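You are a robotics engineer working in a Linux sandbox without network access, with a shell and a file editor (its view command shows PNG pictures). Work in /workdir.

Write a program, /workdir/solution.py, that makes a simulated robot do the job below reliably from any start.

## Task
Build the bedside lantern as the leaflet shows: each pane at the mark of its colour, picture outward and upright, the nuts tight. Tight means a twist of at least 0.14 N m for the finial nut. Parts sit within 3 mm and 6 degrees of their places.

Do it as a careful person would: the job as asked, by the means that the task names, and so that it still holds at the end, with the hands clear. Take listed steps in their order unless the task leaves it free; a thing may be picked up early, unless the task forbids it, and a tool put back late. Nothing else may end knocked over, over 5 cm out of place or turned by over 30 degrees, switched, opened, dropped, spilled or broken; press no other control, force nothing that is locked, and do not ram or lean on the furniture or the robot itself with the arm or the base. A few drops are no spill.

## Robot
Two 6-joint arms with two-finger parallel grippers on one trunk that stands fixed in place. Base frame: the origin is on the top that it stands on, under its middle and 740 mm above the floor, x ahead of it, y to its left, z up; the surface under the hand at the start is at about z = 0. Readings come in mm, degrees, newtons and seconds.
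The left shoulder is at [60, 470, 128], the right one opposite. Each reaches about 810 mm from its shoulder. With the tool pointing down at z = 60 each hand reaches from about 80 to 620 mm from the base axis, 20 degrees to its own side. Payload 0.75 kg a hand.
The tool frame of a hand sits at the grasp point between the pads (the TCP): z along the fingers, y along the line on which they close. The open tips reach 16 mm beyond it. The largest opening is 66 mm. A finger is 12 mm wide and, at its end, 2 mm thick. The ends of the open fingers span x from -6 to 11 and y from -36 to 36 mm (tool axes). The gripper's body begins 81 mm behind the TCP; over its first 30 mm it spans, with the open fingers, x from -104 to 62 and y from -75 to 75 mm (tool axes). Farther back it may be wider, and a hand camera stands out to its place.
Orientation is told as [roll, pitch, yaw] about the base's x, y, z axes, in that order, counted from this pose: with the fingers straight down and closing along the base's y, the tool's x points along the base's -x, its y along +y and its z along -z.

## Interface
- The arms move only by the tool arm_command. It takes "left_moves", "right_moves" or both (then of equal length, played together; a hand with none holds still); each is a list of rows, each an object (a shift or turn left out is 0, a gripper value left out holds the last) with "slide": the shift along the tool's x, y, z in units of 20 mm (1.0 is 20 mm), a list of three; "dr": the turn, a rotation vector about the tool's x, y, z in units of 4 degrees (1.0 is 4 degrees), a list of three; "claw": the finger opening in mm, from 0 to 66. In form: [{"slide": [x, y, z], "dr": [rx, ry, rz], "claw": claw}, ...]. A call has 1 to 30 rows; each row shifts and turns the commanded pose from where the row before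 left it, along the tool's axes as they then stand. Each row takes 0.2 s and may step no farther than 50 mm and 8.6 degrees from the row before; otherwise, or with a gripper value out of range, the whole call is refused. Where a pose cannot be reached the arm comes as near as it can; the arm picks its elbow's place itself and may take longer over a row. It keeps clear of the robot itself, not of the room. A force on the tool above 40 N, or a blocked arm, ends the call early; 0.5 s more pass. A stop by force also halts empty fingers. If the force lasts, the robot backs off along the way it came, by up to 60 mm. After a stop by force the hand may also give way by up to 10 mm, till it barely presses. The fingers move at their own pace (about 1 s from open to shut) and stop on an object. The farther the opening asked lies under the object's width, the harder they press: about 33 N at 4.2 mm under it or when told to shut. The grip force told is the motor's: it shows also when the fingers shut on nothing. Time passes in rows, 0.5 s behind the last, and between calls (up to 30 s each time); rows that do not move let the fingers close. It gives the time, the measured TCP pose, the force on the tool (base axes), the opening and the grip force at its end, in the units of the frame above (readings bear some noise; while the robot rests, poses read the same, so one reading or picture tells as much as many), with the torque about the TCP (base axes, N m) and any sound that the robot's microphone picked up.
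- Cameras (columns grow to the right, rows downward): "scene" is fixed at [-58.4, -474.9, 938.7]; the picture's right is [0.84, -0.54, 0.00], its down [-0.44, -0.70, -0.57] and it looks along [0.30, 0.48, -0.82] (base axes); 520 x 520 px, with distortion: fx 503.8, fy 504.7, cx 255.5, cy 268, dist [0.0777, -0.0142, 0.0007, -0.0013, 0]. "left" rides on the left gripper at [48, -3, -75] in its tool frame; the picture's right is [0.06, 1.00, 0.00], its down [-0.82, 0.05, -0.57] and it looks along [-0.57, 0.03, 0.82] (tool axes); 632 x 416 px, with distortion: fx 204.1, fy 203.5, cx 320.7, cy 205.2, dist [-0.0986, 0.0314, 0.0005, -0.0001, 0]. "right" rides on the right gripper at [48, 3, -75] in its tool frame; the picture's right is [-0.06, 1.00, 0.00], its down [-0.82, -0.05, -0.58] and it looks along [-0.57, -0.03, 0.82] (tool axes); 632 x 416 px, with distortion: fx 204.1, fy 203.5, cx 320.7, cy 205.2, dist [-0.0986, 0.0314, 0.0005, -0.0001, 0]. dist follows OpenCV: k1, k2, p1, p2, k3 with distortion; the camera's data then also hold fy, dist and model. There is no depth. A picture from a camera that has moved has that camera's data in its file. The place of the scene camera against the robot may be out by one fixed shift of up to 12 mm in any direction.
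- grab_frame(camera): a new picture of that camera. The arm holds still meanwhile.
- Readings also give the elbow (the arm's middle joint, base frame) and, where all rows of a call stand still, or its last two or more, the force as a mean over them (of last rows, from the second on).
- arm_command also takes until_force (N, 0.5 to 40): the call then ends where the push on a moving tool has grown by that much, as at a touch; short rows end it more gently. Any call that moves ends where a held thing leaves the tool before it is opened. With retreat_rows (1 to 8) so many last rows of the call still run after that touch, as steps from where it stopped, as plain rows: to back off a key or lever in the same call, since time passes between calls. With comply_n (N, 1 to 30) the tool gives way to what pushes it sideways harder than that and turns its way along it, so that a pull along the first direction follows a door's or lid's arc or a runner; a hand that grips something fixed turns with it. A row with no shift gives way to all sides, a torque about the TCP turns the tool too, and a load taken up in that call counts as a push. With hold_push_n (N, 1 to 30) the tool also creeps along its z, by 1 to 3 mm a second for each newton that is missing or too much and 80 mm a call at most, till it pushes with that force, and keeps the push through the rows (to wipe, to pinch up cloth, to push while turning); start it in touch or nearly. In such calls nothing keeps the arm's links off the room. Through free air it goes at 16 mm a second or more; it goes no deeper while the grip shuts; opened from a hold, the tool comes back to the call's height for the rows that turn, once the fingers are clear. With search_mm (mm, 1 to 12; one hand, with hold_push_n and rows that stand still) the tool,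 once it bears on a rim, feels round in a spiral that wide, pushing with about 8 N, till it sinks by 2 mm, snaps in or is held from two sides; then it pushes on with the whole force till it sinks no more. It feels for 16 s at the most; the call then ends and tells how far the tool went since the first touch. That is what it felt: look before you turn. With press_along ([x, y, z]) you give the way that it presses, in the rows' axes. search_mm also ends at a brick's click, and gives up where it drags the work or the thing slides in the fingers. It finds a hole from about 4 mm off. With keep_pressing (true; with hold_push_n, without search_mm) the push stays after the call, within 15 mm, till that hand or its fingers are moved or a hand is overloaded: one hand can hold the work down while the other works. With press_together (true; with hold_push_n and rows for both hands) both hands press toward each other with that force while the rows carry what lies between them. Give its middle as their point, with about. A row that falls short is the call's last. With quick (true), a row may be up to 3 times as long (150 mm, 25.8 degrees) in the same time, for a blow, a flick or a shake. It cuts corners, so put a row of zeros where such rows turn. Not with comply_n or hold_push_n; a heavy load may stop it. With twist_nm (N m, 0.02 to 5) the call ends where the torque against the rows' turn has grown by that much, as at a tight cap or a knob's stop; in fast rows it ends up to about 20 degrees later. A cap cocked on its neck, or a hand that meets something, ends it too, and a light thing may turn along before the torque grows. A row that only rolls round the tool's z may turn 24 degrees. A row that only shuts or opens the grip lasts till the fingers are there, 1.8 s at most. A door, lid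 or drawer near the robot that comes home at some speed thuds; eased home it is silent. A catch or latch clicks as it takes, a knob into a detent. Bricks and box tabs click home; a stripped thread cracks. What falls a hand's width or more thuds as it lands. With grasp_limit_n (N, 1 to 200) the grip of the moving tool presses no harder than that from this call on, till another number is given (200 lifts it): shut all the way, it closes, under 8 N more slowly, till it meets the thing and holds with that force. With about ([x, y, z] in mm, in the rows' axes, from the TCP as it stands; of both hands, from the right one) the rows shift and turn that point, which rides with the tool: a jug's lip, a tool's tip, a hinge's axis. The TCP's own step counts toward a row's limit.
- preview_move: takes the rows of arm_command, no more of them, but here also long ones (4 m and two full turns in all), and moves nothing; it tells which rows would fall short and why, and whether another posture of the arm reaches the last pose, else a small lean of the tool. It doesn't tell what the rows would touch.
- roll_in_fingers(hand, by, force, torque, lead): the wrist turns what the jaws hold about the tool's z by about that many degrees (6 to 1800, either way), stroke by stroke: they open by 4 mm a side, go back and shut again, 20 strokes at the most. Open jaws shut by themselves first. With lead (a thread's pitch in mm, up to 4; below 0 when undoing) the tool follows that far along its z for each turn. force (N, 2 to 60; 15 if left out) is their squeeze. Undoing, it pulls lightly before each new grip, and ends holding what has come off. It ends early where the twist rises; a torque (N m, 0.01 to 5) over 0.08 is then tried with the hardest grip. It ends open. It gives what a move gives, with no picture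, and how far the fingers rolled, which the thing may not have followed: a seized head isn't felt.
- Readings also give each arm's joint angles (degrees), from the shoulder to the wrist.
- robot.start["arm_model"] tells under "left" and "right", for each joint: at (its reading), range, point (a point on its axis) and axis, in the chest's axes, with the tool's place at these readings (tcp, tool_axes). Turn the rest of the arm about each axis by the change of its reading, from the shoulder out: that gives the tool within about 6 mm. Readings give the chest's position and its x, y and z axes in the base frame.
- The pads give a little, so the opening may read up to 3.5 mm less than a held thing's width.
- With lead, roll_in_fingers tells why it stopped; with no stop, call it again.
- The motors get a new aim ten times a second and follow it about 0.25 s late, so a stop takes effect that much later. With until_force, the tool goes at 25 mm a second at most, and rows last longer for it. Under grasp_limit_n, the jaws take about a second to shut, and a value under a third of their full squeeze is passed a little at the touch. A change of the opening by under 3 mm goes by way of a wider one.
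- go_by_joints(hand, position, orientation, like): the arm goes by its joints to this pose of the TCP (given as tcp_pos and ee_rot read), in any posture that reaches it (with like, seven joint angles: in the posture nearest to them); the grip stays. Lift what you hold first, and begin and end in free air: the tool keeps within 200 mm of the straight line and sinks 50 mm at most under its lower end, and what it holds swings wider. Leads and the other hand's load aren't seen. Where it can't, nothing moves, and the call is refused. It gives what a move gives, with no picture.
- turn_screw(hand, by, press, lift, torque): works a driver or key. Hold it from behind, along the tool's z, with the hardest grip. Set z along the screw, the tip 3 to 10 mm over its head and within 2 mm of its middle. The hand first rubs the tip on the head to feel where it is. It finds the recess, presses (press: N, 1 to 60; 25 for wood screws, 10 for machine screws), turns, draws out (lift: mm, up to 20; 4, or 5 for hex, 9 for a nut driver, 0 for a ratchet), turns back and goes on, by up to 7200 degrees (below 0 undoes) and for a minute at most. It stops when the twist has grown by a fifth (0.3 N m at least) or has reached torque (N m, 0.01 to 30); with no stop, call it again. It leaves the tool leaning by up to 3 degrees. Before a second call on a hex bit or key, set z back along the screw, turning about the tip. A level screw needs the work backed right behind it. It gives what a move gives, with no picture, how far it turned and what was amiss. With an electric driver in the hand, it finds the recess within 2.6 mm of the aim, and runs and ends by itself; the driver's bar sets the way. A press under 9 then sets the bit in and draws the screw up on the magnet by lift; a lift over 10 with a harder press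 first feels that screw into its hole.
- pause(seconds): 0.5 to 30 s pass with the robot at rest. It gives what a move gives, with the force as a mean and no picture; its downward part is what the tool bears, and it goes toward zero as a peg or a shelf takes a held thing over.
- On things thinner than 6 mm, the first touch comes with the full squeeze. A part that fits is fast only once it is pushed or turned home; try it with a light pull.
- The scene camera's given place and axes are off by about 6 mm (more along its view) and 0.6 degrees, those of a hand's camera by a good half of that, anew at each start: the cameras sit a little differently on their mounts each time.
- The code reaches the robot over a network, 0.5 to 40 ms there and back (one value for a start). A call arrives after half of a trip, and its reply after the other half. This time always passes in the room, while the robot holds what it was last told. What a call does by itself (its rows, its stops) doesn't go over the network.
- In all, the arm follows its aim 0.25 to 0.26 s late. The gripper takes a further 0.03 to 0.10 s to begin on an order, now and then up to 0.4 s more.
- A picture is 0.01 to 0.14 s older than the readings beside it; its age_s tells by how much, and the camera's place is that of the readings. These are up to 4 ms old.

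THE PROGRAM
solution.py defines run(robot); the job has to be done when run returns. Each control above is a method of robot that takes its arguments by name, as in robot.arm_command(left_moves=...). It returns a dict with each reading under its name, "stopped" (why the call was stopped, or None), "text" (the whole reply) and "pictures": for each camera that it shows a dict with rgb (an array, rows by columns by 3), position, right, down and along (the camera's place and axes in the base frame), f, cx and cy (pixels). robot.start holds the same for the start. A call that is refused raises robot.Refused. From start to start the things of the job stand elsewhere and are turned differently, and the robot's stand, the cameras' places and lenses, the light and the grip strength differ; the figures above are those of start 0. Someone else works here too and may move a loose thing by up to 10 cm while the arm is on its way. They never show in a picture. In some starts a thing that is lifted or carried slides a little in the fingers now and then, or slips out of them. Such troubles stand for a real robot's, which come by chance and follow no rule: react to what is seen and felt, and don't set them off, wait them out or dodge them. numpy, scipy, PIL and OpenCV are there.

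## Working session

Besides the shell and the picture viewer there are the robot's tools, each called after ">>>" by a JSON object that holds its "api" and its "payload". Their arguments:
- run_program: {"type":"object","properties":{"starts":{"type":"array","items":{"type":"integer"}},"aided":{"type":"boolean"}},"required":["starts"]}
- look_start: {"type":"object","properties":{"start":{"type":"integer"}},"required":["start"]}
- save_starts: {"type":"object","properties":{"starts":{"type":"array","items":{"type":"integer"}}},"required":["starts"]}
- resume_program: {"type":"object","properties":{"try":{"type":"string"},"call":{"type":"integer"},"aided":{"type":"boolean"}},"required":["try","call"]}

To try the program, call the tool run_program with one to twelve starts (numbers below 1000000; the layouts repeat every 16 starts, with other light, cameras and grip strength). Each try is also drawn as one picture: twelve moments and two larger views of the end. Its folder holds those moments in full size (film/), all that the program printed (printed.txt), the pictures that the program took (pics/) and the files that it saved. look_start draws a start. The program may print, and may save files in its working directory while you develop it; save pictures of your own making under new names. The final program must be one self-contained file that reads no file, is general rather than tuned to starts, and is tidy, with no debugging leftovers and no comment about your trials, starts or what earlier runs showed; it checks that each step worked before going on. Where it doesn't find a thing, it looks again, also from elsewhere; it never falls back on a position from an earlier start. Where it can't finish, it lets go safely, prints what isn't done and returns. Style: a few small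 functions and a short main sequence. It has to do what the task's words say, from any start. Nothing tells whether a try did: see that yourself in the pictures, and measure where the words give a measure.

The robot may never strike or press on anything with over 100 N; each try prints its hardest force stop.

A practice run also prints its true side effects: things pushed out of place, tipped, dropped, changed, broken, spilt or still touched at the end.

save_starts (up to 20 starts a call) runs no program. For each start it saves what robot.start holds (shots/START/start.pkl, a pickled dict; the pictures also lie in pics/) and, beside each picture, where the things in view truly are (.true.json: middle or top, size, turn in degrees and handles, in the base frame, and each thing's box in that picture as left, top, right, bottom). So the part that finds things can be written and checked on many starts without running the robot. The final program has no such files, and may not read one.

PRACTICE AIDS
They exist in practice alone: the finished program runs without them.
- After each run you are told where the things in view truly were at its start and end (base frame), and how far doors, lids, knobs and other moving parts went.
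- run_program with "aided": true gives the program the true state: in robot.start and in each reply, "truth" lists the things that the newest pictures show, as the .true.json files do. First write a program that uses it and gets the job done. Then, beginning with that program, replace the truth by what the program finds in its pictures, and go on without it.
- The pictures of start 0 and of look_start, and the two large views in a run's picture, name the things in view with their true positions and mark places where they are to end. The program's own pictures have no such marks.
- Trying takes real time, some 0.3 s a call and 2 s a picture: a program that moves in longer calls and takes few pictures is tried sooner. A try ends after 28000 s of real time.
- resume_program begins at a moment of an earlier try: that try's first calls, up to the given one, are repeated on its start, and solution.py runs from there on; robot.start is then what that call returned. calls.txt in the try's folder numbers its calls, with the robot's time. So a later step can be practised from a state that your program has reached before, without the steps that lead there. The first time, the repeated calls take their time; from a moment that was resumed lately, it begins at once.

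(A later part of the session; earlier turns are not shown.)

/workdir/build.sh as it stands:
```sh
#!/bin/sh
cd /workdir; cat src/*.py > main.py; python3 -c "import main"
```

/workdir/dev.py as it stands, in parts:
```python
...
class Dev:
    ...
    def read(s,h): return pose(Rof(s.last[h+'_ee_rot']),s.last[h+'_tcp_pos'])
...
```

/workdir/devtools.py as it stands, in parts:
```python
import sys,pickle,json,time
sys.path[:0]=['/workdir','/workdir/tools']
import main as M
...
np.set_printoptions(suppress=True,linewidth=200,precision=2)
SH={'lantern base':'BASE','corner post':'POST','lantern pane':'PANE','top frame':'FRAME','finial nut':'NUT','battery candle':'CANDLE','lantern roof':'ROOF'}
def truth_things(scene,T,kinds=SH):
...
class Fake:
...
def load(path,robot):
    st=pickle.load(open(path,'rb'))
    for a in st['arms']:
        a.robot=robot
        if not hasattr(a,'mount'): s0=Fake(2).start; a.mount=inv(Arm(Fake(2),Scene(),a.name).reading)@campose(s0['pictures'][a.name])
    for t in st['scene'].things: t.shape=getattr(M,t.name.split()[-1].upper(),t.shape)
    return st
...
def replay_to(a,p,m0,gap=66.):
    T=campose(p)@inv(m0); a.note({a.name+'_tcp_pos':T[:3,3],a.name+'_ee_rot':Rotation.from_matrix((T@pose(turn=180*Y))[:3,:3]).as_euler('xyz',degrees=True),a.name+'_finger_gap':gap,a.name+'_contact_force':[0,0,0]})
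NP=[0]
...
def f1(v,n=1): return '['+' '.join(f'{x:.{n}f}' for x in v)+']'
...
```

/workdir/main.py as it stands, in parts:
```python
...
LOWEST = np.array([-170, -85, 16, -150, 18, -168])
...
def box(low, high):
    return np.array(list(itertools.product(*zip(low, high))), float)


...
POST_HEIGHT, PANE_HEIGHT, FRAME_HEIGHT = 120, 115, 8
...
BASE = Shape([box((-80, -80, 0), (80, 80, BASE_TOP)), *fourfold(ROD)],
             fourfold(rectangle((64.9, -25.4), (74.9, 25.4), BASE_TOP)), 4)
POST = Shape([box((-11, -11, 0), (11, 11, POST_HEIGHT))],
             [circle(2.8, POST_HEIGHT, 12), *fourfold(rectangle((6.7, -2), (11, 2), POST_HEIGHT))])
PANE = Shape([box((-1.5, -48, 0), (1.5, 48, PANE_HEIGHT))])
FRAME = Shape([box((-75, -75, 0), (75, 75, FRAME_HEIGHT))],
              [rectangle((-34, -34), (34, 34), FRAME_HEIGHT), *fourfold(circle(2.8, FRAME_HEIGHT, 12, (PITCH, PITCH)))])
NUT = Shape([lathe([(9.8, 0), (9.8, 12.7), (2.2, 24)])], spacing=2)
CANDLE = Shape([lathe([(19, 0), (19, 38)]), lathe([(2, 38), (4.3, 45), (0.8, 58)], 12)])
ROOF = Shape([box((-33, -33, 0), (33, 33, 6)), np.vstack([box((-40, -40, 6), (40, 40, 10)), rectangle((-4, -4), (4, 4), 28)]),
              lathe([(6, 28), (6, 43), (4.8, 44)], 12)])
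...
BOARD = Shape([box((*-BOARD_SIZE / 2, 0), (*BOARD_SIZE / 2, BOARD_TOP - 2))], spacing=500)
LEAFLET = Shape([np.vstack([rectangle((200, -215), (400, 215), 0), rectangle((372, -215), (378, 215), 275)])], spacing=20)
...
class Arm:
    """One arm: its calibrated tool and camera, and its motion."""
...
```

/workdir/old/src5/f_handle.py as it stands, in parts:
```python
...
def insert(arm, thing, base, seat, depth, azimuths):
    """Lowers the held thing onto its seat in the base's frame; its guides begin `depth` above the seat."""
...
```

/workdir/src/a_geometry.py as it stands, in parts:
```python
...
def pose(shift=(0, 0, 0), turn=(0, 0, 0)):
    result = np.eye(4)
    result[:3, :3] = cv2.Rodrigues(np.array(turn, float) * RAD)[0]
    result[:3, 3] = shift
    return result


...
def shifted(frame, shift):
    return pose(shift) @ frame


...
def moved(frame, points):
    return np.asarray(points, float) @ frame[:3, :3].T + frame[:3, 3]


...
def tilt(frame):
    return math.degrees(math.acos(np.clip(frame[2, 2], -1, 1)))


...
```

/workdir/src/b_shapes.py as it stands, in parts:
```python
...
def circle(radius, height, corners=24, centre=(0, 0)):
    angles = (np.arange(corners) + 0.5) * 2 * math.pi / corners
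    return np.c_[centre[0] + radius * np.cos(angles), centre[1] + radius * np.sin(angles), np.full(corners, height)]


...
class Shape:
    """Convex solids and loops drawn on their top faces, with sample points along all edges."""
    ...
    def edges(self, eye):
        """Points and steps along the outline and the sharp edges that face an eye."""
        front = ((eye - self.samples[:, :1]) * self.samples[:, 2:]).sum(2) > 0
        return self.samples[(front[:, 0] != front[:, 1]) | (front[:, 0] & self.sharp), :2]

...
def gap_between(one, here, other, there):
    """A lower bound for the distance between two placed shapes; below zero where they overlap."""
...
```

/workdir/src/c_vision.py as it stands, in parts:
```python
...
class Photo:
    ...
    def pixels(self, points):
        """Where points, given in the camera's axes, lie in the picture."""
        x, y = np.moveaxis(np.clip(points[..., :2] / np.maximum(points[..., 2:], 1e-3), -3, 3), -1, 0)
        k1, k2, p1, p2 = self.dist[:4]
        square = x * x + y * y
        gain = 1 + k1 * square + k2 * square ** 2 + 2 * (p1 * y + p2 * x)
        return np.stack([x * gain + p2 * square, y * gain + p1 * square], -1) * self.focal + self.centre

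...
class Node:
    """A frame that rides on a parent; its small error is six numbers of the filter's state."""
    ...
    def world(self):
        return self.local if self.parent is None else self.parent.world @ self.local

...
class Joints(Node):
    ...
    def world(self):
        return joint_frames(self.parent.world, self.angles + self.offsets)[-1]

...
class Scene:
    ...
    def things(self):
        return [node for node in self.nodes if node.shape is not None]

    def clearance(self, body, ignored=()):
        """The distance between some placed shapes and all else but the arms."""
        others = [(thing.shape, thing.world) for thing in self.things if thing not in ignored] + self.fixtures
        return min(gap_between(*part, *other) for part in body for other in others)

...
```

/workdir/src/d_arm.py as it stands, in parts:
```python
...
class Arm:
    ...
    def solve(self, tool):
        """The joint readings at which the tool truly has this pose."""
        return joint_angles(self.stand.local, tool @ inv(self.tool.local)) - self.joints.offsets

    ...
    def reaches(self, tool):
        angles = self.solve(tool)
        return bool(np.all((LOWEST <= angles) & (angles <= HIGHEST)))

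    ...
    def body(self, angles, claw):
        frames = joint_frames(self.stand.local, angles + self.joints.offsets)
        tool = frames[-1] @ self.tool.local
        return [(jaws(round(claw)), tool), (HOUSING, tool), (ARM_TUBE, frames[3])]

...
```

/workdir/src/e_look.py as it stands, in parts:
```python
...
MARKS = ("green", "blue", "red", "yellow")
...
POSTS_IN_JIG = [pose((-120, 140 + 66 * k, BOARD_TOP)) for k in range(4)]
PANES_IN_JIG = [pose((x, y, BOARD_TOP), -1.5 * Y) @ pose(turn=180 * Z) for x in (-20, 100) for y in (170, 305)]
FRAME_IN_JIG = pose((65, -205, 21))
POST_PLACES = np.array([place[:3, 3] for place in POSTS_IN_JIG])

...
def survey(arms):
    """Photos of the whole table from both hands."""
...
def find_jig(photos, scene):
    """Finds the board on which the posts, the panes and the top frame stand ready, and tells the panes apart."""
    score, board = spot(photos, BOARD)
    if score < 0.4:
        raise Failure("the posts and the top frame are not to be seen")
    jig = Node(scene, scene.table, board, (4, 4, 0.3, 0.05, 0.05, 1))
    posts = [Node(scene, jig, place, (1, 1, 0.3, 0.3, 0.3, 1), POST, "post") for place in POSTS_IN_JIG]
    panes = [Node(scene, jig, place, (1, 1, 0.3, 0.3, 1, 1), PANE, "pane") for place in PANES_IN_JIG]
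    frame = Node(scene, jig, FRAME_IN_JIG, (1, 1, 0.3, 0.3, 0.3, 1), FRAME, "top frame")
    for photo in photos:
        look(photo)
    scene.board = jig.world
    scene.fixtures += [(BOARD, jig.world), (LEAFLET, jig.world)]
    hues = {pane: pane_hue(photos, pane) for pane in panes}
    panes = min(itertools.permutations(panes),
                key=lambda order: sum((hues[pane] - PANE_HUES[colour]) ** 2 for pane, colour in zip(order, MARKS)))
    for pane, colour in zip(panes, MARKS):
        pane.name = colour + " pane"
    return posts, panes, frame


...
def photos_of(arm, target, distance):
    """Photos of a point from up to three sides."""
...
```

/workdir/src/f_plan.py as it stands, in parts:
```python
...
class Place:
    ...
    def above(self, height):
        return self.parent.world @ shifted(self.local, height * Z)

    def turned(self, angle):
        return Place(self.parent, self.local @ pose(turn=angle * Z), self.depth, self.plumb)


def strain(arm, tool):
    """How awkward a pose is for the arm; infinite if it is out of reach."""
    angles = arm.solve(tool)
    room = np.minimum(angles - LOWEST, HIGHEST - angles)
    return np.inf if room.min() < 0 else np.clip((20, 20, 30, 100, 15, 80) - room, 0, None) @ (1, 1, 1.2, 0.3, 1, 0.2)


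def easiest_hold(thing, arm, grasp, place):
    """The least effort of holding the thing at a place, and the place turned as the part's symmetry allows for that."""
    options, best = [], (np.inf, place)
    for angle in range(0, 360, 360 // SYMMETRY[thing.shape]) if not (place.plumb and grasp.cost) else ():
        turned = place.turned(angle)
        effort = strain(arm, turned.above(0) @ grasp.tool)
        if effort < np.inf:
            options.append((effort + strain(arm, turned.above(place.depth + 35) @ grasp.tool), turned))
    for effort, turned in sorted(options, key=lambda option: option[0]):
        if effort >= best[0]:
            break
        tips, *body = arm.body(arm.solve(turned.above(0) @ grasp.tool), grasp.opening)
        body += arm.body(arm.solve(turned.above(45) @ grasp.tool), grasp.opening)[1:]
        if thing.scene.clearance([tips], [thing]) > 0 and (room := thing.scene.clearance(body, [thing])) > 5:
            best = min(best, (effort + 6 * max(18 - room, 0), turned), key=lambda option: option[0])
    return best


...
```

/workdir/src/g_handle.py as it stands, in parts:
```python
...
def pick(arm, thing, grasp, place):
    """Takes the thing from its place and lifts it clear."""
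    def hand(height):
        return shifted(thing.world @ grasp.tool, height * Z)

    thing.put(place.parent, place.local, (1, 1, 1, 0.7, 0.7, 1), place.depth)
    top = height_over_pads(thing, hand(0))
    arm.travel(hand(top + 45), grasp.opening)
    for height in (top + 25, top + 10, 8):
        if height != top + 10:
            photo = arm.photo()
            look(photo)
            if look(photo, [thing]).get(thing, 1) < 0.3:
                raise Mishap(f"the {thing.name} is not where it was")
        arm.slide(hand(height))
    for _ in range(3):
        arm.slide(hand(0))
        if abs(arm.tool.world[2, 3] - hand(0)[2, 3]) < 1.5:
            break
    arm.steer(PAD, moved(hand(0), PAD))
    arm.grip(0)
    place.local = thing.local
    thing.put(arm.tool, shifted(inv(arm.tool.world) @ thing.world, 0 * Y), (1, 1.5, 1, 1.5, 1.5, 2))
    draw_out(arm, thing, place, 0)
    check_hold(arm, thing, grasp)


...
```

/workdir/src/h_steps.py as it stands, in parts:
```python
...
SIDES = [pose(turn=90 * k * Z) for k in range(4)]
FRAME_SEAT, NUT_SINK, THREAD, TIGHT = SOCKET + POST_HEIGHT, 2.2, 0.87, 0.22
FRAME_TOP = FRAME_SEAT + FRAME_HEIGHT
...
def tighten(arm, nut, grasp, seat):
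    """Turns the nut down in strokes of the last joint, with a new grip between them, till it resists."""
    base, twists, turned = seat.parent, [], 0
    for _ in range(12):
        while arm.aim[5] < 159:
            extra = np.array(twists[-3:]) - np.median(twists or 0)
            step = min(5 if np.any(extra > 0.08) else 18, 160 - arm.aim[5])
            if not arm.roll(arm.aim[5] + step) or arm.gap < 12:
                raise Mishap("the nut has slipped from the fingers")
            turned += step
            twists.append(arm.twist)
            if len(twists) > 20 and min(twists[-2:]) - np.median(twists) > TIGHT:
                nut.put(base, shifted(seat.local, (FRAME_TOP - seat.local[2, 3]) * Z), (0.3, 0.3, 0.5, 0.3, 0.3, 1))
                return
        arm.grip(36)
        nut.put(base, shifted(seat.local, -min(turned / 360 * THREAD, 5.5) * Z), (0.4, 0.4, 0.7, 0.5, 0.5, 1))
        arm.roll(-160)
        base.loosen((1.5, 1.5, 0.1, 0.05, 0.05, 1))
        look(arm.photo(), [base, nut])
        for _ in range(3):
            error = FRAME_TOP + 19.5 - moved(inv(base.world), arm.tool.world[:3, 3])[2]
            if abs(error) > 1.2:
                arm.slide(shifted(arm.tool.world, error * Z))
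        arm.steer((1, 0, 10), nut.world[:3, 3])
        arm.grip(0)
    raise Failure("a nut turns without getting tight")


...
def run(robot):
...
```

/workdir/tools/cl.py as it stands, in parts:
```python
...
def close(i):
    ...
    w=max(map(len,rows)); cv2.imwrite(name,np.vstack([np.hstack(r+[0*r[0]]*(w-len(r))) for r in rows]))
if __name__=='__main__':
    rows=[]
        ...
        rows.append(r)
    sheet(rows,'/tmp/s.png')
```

```bash
cd /workdir && python - <<'E'
p='src/f_plan.py'; s=open(p).read()
s=s.replace('''        if effort < np.inf:
            options.append((effort + strain(arm, turned.above(place.depth + 35) @ grasp.tool), turned))
''','''        if effort < np.inf:
            top = turned.above(place.depth + 35) @ grasp.tool
            unwound = 0.6 * (arm.solve(top)[5] - LOWEST[5]) if place.plumb and thing.shape is NUT else 0
            options.append((effort + strain(arm, top) + unwound, turned))
''')
open(p,'w').write(s)
p='src/h_steps.py'; s=open(p).read()
s=s.replace("SOCKET + POST_HEIGHT, 2.2,","SOCKET + POST_HEIGHT, 3.5,")
s=s.replace("-min(turned / 360 * THREAD, 5.5) * Z","(1.3 - min(turned / 360 * THREAD, 5.8)) * Z")
open(p,'w').write(s)
p='src/g_handle.py'; s=open(p).read()
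s=s.replace("shifted(inv(arm.tool.world) @ thing.world, 0 * Y)","inv(arm.tool.world) @ thing.world")
open(p,'w').write(s)
p='src/e_look.py'; s=open(p).read()
s=s.replace('''POST_PLACES =''','''RACKS = Shape([moved(place, box((-8, -45, 0), (8, 45, 16))) for place in PANES_IN_JIG]
              + [moved(FRAME_IN_JIG, box((-75, -75, -12), (75, 75, -6)))], spacing=20)
POST_PLACES =''')
s=s.replace("scene.fixtures += [(BOARD, jig.world), (LEAFLET, jig.world)]","scene.fixtures += [(shape, jig.world) for shape in (BOARD, RACKS, LEAFLET)]")
open(p,'w').write(s)
E
./build.sh; cat > tools/dry.py <<'E'
import sys; sys.path[:0]=['/workdir','/workdir/tools']
from devtools import *
import io
with contextlib.redirect_stdout(io.StringIO()): from layouts import things
LIE={(1,'nut'):(116,-27),(4,'nut'):(116,-92),(13,'nut'):(116,13),(2,'candle'):(90,-178),(4,'candle'):(90,175),(12,'candle'):(90,-175),(10,'candle'):(17,177),(2,'roof'):(11,-90),(4,'roof'):(9,-175),(13,'roof'):(8,-87),(15,'roof'):(7,-88)}
class Bot:
    class Refused(Exception): pass
    def __init__(s,i):
        s.start=Fake(i).start; s.r={k:v for k,v in s.start.items() if k!='pictures'}; s.r['stopped']=None; s.width=0; s.n=0; s.t=0; s.turn=0
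        s.T={h:pose(s.r[h+'_tcp_pos'],Rotation.from_euler('xyz',s.r[h+'_ee_rot'],degrees=True).as_rotvec(degrees=True))@pose(turn=180*Y) for h in('left','right')}
    def arm_command(s,**k):
        (n,rows),=k.items(); h=n[:-6]; s.n+=1; s.t+=.5+.2*len(rows)
        for r in rows:
            assert norm(r['slide'])*20<50 and (norm(r['dr'])*4<8.6 or (norm(r['dr'][:2])<1e-4 and abs(r['dr'][2])*4<24)),r
            s.T[h]=s.T[h]@pose(np.array(r['slide'])*20,np.array(r['dr'])*4)
        s.r[h+'_tcp_pos']=s.T[h][:3,3]; s.r[h+'_ee_rot']=Rotation.from_matrix((s.T[h]@pose(turn=180*Y))[:3,:3]).as_euler('xyz',degrees=True)
        s.r[h+'_finger_gap']=r['claw'] or s.width-1.2
        if len(rows)==1 and r['claw']==0 and abs(r['dr'][2])>1: s.turn+=r['dr'][2]*4
        s.r[h+'_moment']=[0,0,max(0,s.turn-2150)*.008]
        return dict(s.r)
    def go_by_joints(s,**k): return dict(s.r)
def stock(i):
    def take_stock(arms):
        sc=arms[0].scene; M.survey(arms); T=things(i)
        if i==12: T.append(dict(name='battery candle',centre=[28,65,19],tilt=90,yaw=92,foot_top_z=[0,38]))
        g=lambda n:[t for t in T if t['name'].endswith(n)]
        c=g('frame')[0]['centre']; jig=Node(sc,sc.table,pose((c[0]-65,c[1]+205,0))); sc.board=jig.world; sc.fixtures+=[(x,jig.world) for x in(BOARD,RACKS,LEAFLET)]
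        b=g('base')[0]; base=Node(sc,sc.table,pose((*b['centre'][:2],9),(b['yaw']+90)*Z),shape=BASE,name='base')
        posts=[Node(sc,jig,p,shape=POST,name='post') for p in POSTS_IN_JIG]; panes=[Node(sc,jig,PANES_IN_JIG[k],shape=PANE,name=n+' pane') for k,n in zip((1,2,3,0),MARKS)]
        frame=Node(sc,jig,FRAME_IN_JIG,shape=FRAME,name='frame')
        def loose(n,sh,mid):
            o=[]
            for t in g(n):
                P=pose(turn=t['yaw']*Z)
                if t['tilt']>5: a,h=LIE[i,n]; P=pose(turn=a*np.cross(Z,pose(turn=h*Z)[:3,0]))@P
                o.append(Node(sc,sc.table,pose(t['centre'])@P@pose(-mid*Z),shape=sh,name=n))
            return o
        return base,(loose('candle',CANDLE,29)[0],posts,panes,frame,loose('nut',NUT,12),loose('roof',ROOF,22)[0])
    return take_stock
M.Arm.photo=lambda a:a; M.measure_mount=lambda p:0
M.look=lambda p,things=None:{t:1 for t in things or ()}
M.best_fit=lambda p,t,g,s:(1,t.world)
def inspect_(arms,t):
    m=moved(t.world,t.shape.middle); a=min(arms,key=lambda a:norm(m-a.root[:3,3])); n=len(M.photos_of(a,m,150+t.shape.radius))
    if n<3: OUT.append(f'(views {n})')
    return True
M.inspect=inspect_
plan0,watch0,site0,slide0=M.plan,M.watch,M.work_site,M.Arm.slide
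def plan_(arms,t,*a):
    t0=time.process_time(); r=plan0(arms,t,*a); arms[0].robot.width=r[1].width; arms[0].robot.turn=0
    e=sum(easiest_hold(t,r[0],r[1],p)[0] for p in r[2:4]); lean=round(tilt(r[1].tool@pose(turn=180*Y)))*np.sign(r[1].tool[2,0])
    OUT.append(f"{t.name.split()[0][:4]}:{r[0].name[0]}{lean:+.0f}/{e:.0f}"+('' if r[4] else '>'+f1(r[3].above(0)[:3,3],0)+('lie' if tilt(r[3].local)>9 else ''))+(f'({time.process_time()-t0:.0f}s)' if time.process_time()-t0>3 else '')); return r
def watch_(a,*k):
    n=a.robot.n; watch0(a,*k)
    if a.robot.n==n: OUT.append('(NOWATCH)')
def site_(arms,b):
    r=site0(arms,b); OUT.append('site'+f1(r[:2],0)+f1((r-b.world[:3,3])[:2],0)); return r
def slide_(a,T):
    r=slide0(a,T); q=a.joints.angles; c=a.scene.clearance(a.body(q,66)[1:],a.held); o=min(gap_between(*x,*y) for x in a.body(q,66) for y in a.other.body(a.other.joints.angles,66))
    for bad,n in ((c<4,'CLOSE'),(o<20,'ARMS'),(not a.reaches(T),'REACH')):
        if bad and not OUT[-1:]==[n]: OUT.append(n)
    return r
M.plan,M.watch,M.work_site,M.Arm.slide=plan_,watch_,site_,slide_
if __name__=='__main__':
  for i in map(int,sys.argv[1:]):
    OUT=[]; t0=time.process_time(); M.take_stock=stock(i); b=Bot(i); f=io.StringIO()
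    with contextlib.redirect_stdout(f): M.run(b)
    print(i,*OUT,'|',f.getvalue().replace('\n',' '),b.n,'calls %.0fs cpu %.0fs'%(b.t,time.process_time()-t0),flush=True)
E
export OMP_NUM_THREADS=1; python tools/dry.py 0 1 2 3 4 5 6 7 > /tmp/o1 2>&1 & python tools/dry.py 8 9 10 11 12 13 14 15 > /tmp/o2 2>&1; wait; cat /tmp/o1 /tmp/o2
```

```text
0 cand:r-0/5 site[273 27][0 0] post:l-30/106 post:l-20/8 post:l-20/10 post:l-0/3 yell:l-20/79>[327 16 31] yell:r-20/128 gree:l+20/70 red:l-10/0 blue:l-0/24 fram:r-0/4 nut:r-0/35 nut:r-0/50 nut:r-20/0>[216 39 156](9s) nut:l-0/34 nut:r-20/0>[216 39 156](8s) nut:l-0/38 roof:r-15/11 | The lantern is built.  1088 calls 1263s cpu 42s
1 cand:r-0/0>[120 -40 1] cand:l-0/0 site[325 200][0 0] post:l-10/6 post:l-0/3 post:l-0/5 post:l-0/3 yell:l-0/0 gree:l-0/0 red:l-0/3 blue:l-0/7 fram:l-10/0 nut:l-0/32 nut:r-0/0>[240 -40 10](8s) nut:l-0/33 nut:r-0/0>[240 -40 10](8s) nut:l-0/33 nut:r-116/18>[284 -127 24]lie(49s) nut:l+70/15>[267 200 156](7s) nut:l-0/35 roof:l-0/0 | The lantern is built.  1121 calls 1306s cpu 97s
2 cand:r+40/15>[40 -200 1](16s) cand:r-0/0 site[261 15][0 0] post:l-30/95 post:l-20/18 post:l-10/12 post:l-0/7 gree:l-10/4>[206 15 31] gree:r-10/88 blue:l-10/43 yell:l-10/4 red:l-0/16 fram:r-0/0 nut:r-0/35 nut:r-0/46 nut:r-0/16>[203 15 156](8s) nut:l-0/33 nut:r-0/16>[203 15 156](8s) nut:l-0/34 roof:r-15/2 | The lantern is built.  1108 calls 1291s cpu 59s
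3 cand:l+20/0>[40 160 1](9s) cand:l-0/5 site[293 0][-32 0] post:l-10/0>[238 55 27] post:r-30/78 post:l-30/73 post:l-20/9 post:l-10/2 yell:l-10/19>[238 -0 31] yell:r-10/89 gree:l+20/86 red:l-10/19 blue:l+10/21 fram:r-0/0 nut:r-0/34 nut:r-0/54 nut:r-0/11>[120 80 1](8s) nut:l-0/40 nut:r-0/11>[120 80 1](8s) nut:l-0/59 roof:r-15/2 | The lantern is built.  1156 calls 1374s cpu 56s
4 cand:l-70/0>[30 217 20]lie(36s) cand:r+40/5>[40 -200 1](16s) cand:r+40/5>[40 -200 1](16s) cand:r+40/5>[40 -200 1](16s) cand:r+40/5>[40 -200 1](16s) cand:r+40/5>[40 -200 1](16s) cand:r+40/5>[40 -200 1](16s) | Trying again: the right arm finds no clear way. Trying again: the right arm finds no clear way. Trying again: the right arm finds no clear way. Trying again: the right arm finds no clear way. Trying again: the right arm finds no clear way. Trying again: the right arm finds no clear way. Stopped: the candle could not be mounted. Not done: candle, posts, panes, top frame, nuts, roof.  110 calls 248s cpu 144s
5 cand:l-0/12 site[251 26][-24 -24] post:l-30/89 post:l-20/10 post:l-10/10 post:l+10/11 yell:l-10/48>[306 26 31] yell:r-20/119 gree:l-10/41 red:l-10/0 blue:l-0/11 fram:r-0/1 nut:r-0/37 nut:r-0/52 nut:r-20/0>[193 26 156](6s) nut:l-0/33 nut:r-20/0>[193 26 156](7s) nut:l-0/33 roof:r-15/6 | The lantern is built.  1091 calls 1278s cpu 41s
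6 cand:l-0/63 REACH site[264 8][0 0] post:l-20/20>[197 -31 27] post:r-20/0 post:l-20/16 post:l-20/11 post:l-0/7 gree:l-10/4>[211 22 31] gree:r-10/59 blue:l+20/88 yell:l-10/4 red:l-10/15 fram:r-0/0 nut:r-0/32 nut:r-0/32 nut:r-20/0>[208 23 156](8s) nut:l-0/34 nut:r-20/0>[208 23 156](8s) nut:l-0/50 roof:r-15/7 | The lantern is built.  1122 calls 1302s cpu 49s
7 cand:r-0/0 site[244 -11][0 0] post:r-30/0 post:r-30/0 post:r-30/0 post:r-30/0 post:r-30/0 post:r-30/0 post:r-30/0 | Trying again: the right arm finds no clear way. Trying again: the right arm finds no clear way. Trying again: the right arm finds no clear way. Trying again: the right arm finds no clear way. Trying again: the right arm finds no clear way. Trying again: the right arm finds no clear way. Trying again: the right arm finds no clear way. Stopped: the post could not be mounted. Not done: posts, panes, top frame, nuts, roof.  124 calls 274s cpu 9s
8 cand:l-0/0 site[256 9][-96 -24] post:r-40/32 post:r-40/32 post:r-40/32 post:r-40/32 post:r-40/32 post:r-40/32 post:r-40/32 | Trying again: the right arm finds no clear way. Trying again: the right arm finds no clear way. Trying again: the right arm finds no clear way. Trying again: the right arm finds no clear way. Trying again: the right arm finds no clear way. Trying again: the right arm finds no clear way. Trying again: the right arm finds no clear way. Stopped: the post could not be mounted. Not done: posts, panes, top frame, nuts, roof.  134 calls 275s cpu 8s
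9 cand:r-0/5 site[293 0][-32 0] post:l-10/0>[238 55 27] post:r-30/78 post:l-30/73 post:l-20/9 post:l-10/2 yell:l-10/19>[238 0 31] yell:r-10/89 gree:l+20/86 red:l-10/19 blue:l+10/21 fram:r-0/0 nut:r-0/42 nut:r-0/54 nut:r-0/11>[120 80 1](7s) nut:l-0/40 nut:r-0/11>[120 80 1](8s) nut:l-0/59 roof:r-15/2 | The lantern is built.  1134 calls 1334s cpu 46s
10 cand:r-0/34 site[253 3][-128 16] post:l-20/19>[184 -32 27] post:r-10/3 post:l-20/15 post:l-20/12 post:l-0/7 blue:l-10/4>[201 20 31] blue:r-10/43 red:l+20/84 gree:l-10/4 yell:l-10/25 fram:r-0/0 nut:r-0/33 nut:r-0/33 nut:r-20/0>[198 21 156](8s) nut:l-0/35 nut:r-20/0>[198 21 156](8s) nut:l-0/53 roof:r-15/14 | The lantern is built.  1132 calls 1312s cpu 46s
11 cand:l-0/101 site[293 0][-32 0] post:l-10/0>[238 55 27] post:r-30/78 post:l-30/73 post:l-20/9 post:l-10/2 yell:l-10/19>[238 -0 31] yell:r-10/89 gree:l+20/86 red:l-10/19 blue:l+10/21 fram:r-0/0 nut:r-0/35 nut:r-0/54 nut:r-0/11>[120 80 1](7s) nut:l-0/40 nut:r-0/11>[120 80 1](7s) nut:l-0/59 roof:r-15/4 | The lantern is built.  1134 calls 1330s cpu 49s
12 | Stopped: no arm can bring the candle to its place. Not done: candle, posts, panes, top frame, nuts, roof.  31 calls 74s cpu 12s
13 cand:r-0/4 site[261 1][88 8] post:l-20/20>[186 -31 27] post:r-10/2 post:l-20/16 post:l-20/15 post:l-0/9 blue:l-10/5>[205 20 31] blue:r-10/41 | Stopped: no arm can bring the red pane to its place. Not done: panes, top frame, nuts, roof.  276 calls 407s cpu 15s
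14 cand:r-40/3>[440 -80 10](8s) cand:r-0/4 site[258 -56][56 -56] post:r-20/69 post:r-20/69 post:r-20/69 post:r-20/69 post:r-20/69 post:r-20/69 post:r-20/69 | Trying again: the right arm finds no clear way. Trying again: the right arm finds no clear way. Trying again: the right arm finds no clear way. Trying again: the right arm finds no clear way. Trying again: the right arm finds no clear way. Trying again: the right arm finds no clear way. Trying again: the right arm finds no clear way. Stopped: the post could not be mounted. Not done: posts, panes, top frame, nuts, roof.  153 calls 314s cpu 16s
15 cand:r-0/24 site[258 -24][64 -32] post:r-30/33 post:r-30/33 post:r-30/33 post:r-30/33 post:r-30/33 post:r-30/33 post:r-30/33 | Trying again: the right arm finds no clear way. Trying again: the right arm finds no clear way. Trying again: the right arm finds no clear way. Trying again: the right arm finds no clear way. Trying again: the right arm finds no clear way. Trying again: the right arm finds no clear way. Trying again: the right arm finds no clear way. Stopped: the post could not be mounted. Not done: posts, panes, top frame, nuts, roof.  136 calls 291s cpu 10s
```

```bash
cd /workdir && export OMP_NUM_THREADS=1; python - <<'E'
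import sys; sys.path.insert(0,'/workdir/tools')
from cl import *
st=close(44); sc=st['scene']; Q=st['close'][1]
sc.table=Node(sc)
class T: pass
ims=[]
for p in Q:
    im=cv2.resize((255*(p.rgb/255.)**.7).astype(np.uint8)[...,::-1],None,fx=2,fy=2,interpolation=cv2.INTER_CUBIC)
    E=MAST.edges(p.eye[:3,3])[:,0]; E=E[E[:,2]<250]; P=moved(inv(p.eye),E); P=P[P[:,2]>30]
    for u in p.pixels(P): cv2.circle(im,tuple(np.int32(u*2)),2,(0,255,0),-1)
    ims.append(im[::-1,::-1][130:,250:1050])
cv2.imwrite('/tmp/s.png',cv2.resize(np.hstack(ims),None,fx=.75,fy=.75,interpolation=cv2.INTER_AREA))
E
```

```text
(no output)
```

View /tmp/s.png

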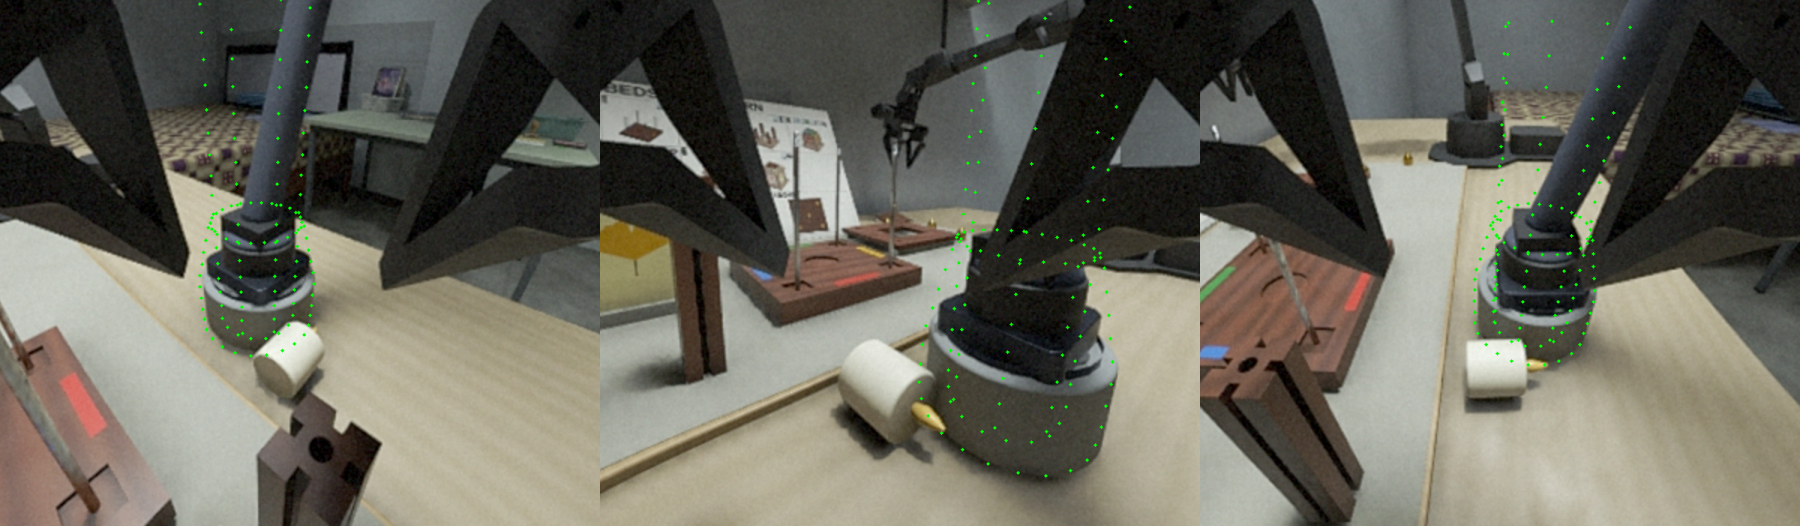

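```bash
cd /workdir && cat build.sh && wc -l src/*.py
```

```text
#!/bin/sh
cd /workdir; cat src/*.py > main.py; python3 -c "import main"
  111 src/a_geometry.py
  118 src/b_shapes.py
  247 src/c_vision.py
  179 src/d_arm.py
  259 src/e_look.py
  103 src/f_plan.py
  169 src/g_handle.py
  158 src/h_steps.py
 1344 total
```

```bash
cd /workdir && cat src/a_geometry.py src/b_shapes.py
```

```text
"""Builds the bedside lantern: candle, posts, panes, top frame, nuts and roof on the base.

The hand cameras find the parts by colour and then follow them by their edges. One Kalman filter holds
the poses of all parts and the errors of both arms, so each picture also calibrates the arm that took it.
Lengths are in mm and angles in degrees; a pose is a 4 x 4 matrix.
"""
import contextlib
import functools
import itertools
import math

import cv2
import numpy as np
from numpy.linalg import inv, norm
from scipy.spatial import ConvexHull
from scipy.spatial.transform import Rotation

RAD = math.pi / 180
X, Y, Z = np.eye(3)


class Failure(Exception):
    """The job cannot be finished."""


class Mishap(Failure):
    """A step went wrong, but may be tried again."""


# ---------------------------------------------------------------- geometry

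def pose(shift=(0, 0, 0), turn=(0, 0, 0)):
    result = np.eye(4)
    result[:3, :3] = cv2.Rodrigues(np.array(turn, float) * RAD)[0]
    result[:3, 3] = shift
    return result


def unpose(frame):
    """Shift and rotation vector of a pose, as six numbers."""
    return np.r_[frame[:3, 3], Rotation.from_matrix(frame[:3, :3]).as_rotvec(degrees=True)]


def nudged(frame, step):
    return frame @ pose(step[:3], step[3:])


def shifted(frame, shift):
    return pose(shift) @ frame


def between(first, second, share):
    return nudged(first, share * unpose(inv(first) @ second))


def moved(frame, points):
    return np.asarray(points, float) @ frame[:3, :3].T + frame[:3, 3]


def unit(vectors):
    return vectors / (norm(vectors, axis=-1, keepdims=True) + 1e-12)


def heading(vector):
    return math.degrees(math.atan2(vector[1], vector[0]))


def tilt(frame):
    return math.degrees(math.acos(np.clip(frame[2, 2], -1, 1)))


def adjoint(frame):
    """Turns a small step in the frame's own axes into a twist in its parent's axes."""
    axes = frame[:3, :3]
    return np.block([[axes, np.cross(frame[:3, 3], axes.T).T * RAD], [np.zeros((3, 3)), axes]])


def pointing(place, yaw, lean=0, bank=0):
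    """Tool pose with the fingers down, leaning forward along the yaw and banked to the side."""
    return pose(place, yaw * Z) @ pose(turn=(180 - lean) * Y) @ pose(turn=bank * X)


# ---------------------------------------------------------------- kinematics

UPPER_ARM, FOREARM, HAND = 305.94, 300.0, 199.7
LINKS = ((0, Z), (0, Y), (UPPER_ARM, Y), (0, Z), (FOREARM, Y), (0, Z))
LOWEST = np.array([-170, -85, 16, -150, 18, -168])
HIGHEST = np.array([170, 76, 158, 150, 121, 168])


def joint_frames(root, angles):
    """The frames of the six joints, and last that of the tool."""
    frames = []
    for (length, axis), angle in zip(LINKS, angles):
        root = root @ pose(length * Z, angle * axis)
        frames.append(root)
    return frames + [root @ pose(HAND * Z)]


def joint_angles(root, tool):
    """Inverse kinematics, elbow up. Out of reach, the elbow comes out straight."""
    tool = inv(root) @ tool
    wrist = tool[:3, 3] - HAND * tool[:3, 2]
    elbow = math.acos(np.clip((wrist @ wrist - UPPER_ARM ** 2 - FOREARM ** 2) / (2 * UPPER_ARM * FOREARM), -1, 1))
    shoulder = (math.atan2(norm(wrist[:2]), wrist[2])
                - math.atan2(FOREARM * math.sin(elbow), UPPER_ARM + FOREARM * math.cos(elbow)))
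    rest = inv(pose(turn=heading(wrist) * Z) @ pose(turn=(shoulder + elbow) / RAD * Y)) @ tool
    return np.array([heading(wrist), shoulder / RAD, elbow / RAD,
                     heading(rest[:2, 2]), tilt(rest), heading(rest[2, :2] * (-1, 1))])


# ---------------------------------------------------------------- shapes

def box(low, high):
    return np.array(list(itertools.product(*zip(low, high))), float)


def circle(radius, height, corners=24, centre=(0, 0)):
    angles = (np.arange(corners) + 0.5) * 2 * math.pi / corners
    return np.c_[centre[0] + radius * np.cos(angles), centre[1] + radius * np.sin(angles), np.full(corners, height)]


def lathe(profile, corners=24, centre=(0, 0)):
    return np.vstack([circle(radius, height, corners, centre) for radius, height in profile])


def rectangle(low, high, height):
    return box((*low, height), (*high, height))[[0, 2, 6, 4]]


def fourfold(*parts):
    return [moved(pose(turn=90 * k * Z), part) for k in range(4) for part in parts]


class Shape:
    """Convex solids and loops drawn on their top faces, with sample points along all edges."""

    def __init__(self, solids, loops=(), spacing=3.0):
        self.solids, self.planes, edges = solids, [], []
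        for corners in solids:
            hull = ConvexHull(corners)
            self.planes.append(np.unique(hull.equations.round(5), axis=0))
            for i, neighbours in enumerate(hull.neighbors):
                for j in neighbours[neighbours > i]:
                    faces = hull.equations[[i, j], :3]
                    if faces[0] @ faces[1] < 0.9999:
                        edges.append((*corners[np.intersect1d(hull.simplices[i], hull.simplices[j])], *faces))
        edges += [(a, b, Z, Z) for loop in loops for a, b in zip(loop, np.roll(loop, 1, axis=0))]
        rows = []
        for a, b, one, other in edges:
            count = math.ceil(norm(b - a) / spacing)
            rows += [(a + (b - a) * (k + 0.5) / count, (b - a) / count, one, other) for k in range(count)]
        self.samples = np.array(rows)
        bend = (self.samples[:, 2] * self.samples[:, 3]).sum(1)
        self.sharp = (bend < 0.8) | (bend > 0.9999)
        corners = np.vstack(solids)
        self.middle = (corners.min(0) + corners.max(0)) / 2
        self.radius = norm(corners - self.middle, axis=1).max()
        points = np.vstack([corners, self.samples[:, 0]])
        self.points = points[np.unique((points / 5).round(), axis=0, return_index=True)[1]]

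    def edges(self, eye):
        """Points and steps along the outline and the sharp edges that face an eye."""
        front = ((eye - self.samples[:, :1]) * self.samples[:, 2:]).sum(2) > 0
        return self.samples[(front[:, 0] != front[:, 1]) | (front[:, 0] & self.sharp), :2]

    def hides(self, points, eye):
        hidden, rays = np.zeros(len(points), bool), unit(points - eye)
        if not np.any(norm(np.cross(self.middle - eye, rays), axis=1) < self.radius):
            return hidden
        for planes in self.planes:
            near = points @ planes[:, :3].T + planes[:, 3] + 0.2
            rate = planes[:, :3] @ eye + planes[:, 3] + 0.2 - near + 1e-9
            crossing = -near / rate
            hidden |= np.where(rate < 0, crossing, 0).max(1).clip(0) < np.where(rate > 0, crossing, 1).min(1).clip(None, 1)
        return hidden

    def distances(self, points):
        return np.min([(points @ planes[:, :3].T + planes[:, 3]).max(-1) for planes in self.planes], axis=0)


def gap_between(one, here, other, there):
    """A lower bound for the distance between two placed shapes; below zero where they overlap."""
    apart = norm(moved(here, one.middle) - moved(there, other.middle)) - one.radius - other.radius
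    if apart > 50:
        return apart
    relative = inv(there) @ here
    return min(other.distances(moved(relative, one.points)).min(), one.distances(moved(inv(relative), other.points)).min())


BOARD_TOP, BASE_TOP, ROD_TOP, PITCH, SOCKET = 9, 22, 154, 55, 18
POST_HEIGHT, PANE_HEIGHT, FRAME_HEIGHT = 120, 115, 8
ROD = lathe([(2.1, BASE_TOP), (2.1, ROD_TOP)], 12, (PITCH, PITCH))
BASE = Shape([box((-80, -80, 0), (80, 80, BASE_TOP)), *fourfold(ROD)],
             fourfold(rectangle((64.9, -25.4), (74.9, 25.4), BASE_TOP)), 4)
POST = Shape([box((-11, -11, 0), (11, 11, POST_HEIGHT))],
             [circle(2.8, POST_HEIGHT, 12), *fourfold(rectangle((6.7, -2), (11, 2), POST_HEIGHT))])
PANE = Shape([box((-1.5, -48, 0), (1.5, 48, PANE_HEIGHT))])
FRAME = Shape([box((-75, -75, 0), (75, 75, FRAME_HEIGHT))],
              [rectangle((-34, -34), (34, 34), FRAME_HEIGHT), *fourfold(circle(2.8, FRAME_HEIGHT, 12, (PITCH, PITCH)))])
NUT = Shape([lathe([(9.8, 0), (9.8, 12.7), (2.2, 24)])], spacing=2)
CANDLE = Shape([lathe([(19, 0), (19, 38)]), lathe([(2, 38), (4.3, 45), (0.8, 58)], 12)])
ROOF = Shape([box((-33, -33, 0), (33, 33, 6)), np.vstack([box((-40, -40, 6), (40, 40, 10)), rectangle((-4, -4), (4, 4), 28)]),
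              lathe([(6, 28), (6, 43), (4.8, 44)], 12)])

FINGER = np.array([(8.8, 0.25, 16.5), (-1.15, -0.12, 15.5), (15.2, 17.5, -19), (-18.5, 4.74, -31)])


def fingers(gap):
    return [(FINGER + gap / 2 * Y) * (1, side, 1) for side in (1, -1)]


@functools.lru_cache(None)
def jaws(gap):
    finger = np.vstack([rectangle((-2, 0), (9.5, 2.5), 16.5), box((-27, 0, -68), (27, 24, -35))]) + gap / 2 * Y
    return Shape([finger, finger * (1, -1, 1)], spacing=6)


HOUSING = Shape([box((-31, -81, -100), (31, 81, -64)), box((27, -16, -97), (67, 16, -68)),
                 box((-110, -27, -139), (-36, 27, -80)), box((-36, -36, -228), (36, 36, -97))], spacing=12)
ARM_TUBE = Shape([box((-38, -38, -30), (38, 38, FOREARM - 30))], spacing=25)
BOARD_SIZE = np.array([340, 780])
BOARD = Shape([box((*-BOARD_SIZE / 2, 0), (*BOARD_SIZE / 2, BOARD_TOP - 2))], spacing=500)
LEAFLET = Shape([np.vstack([rectangle((200, -215), (400, 215), 0), rectangle((372, -215), (378, 215), 275)])], spacing=20)
TABLE = Shape([box((-400, -900, -100), (900, 900, -2)), box((830, -900, 0), (930, 900, 900))], spacing=500)
MAST = Shape([lathe([(52, 0), (52, 40), (38, 100)], 12), lathe([(35, 0), (35, 900)], 8)], spacing=15)
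ARM_FOOT = Shape([box((-105, -105, -128), (105, 105, -105)), lathe([(80, -128), (80, 30)], 8)], spacing=20)
```

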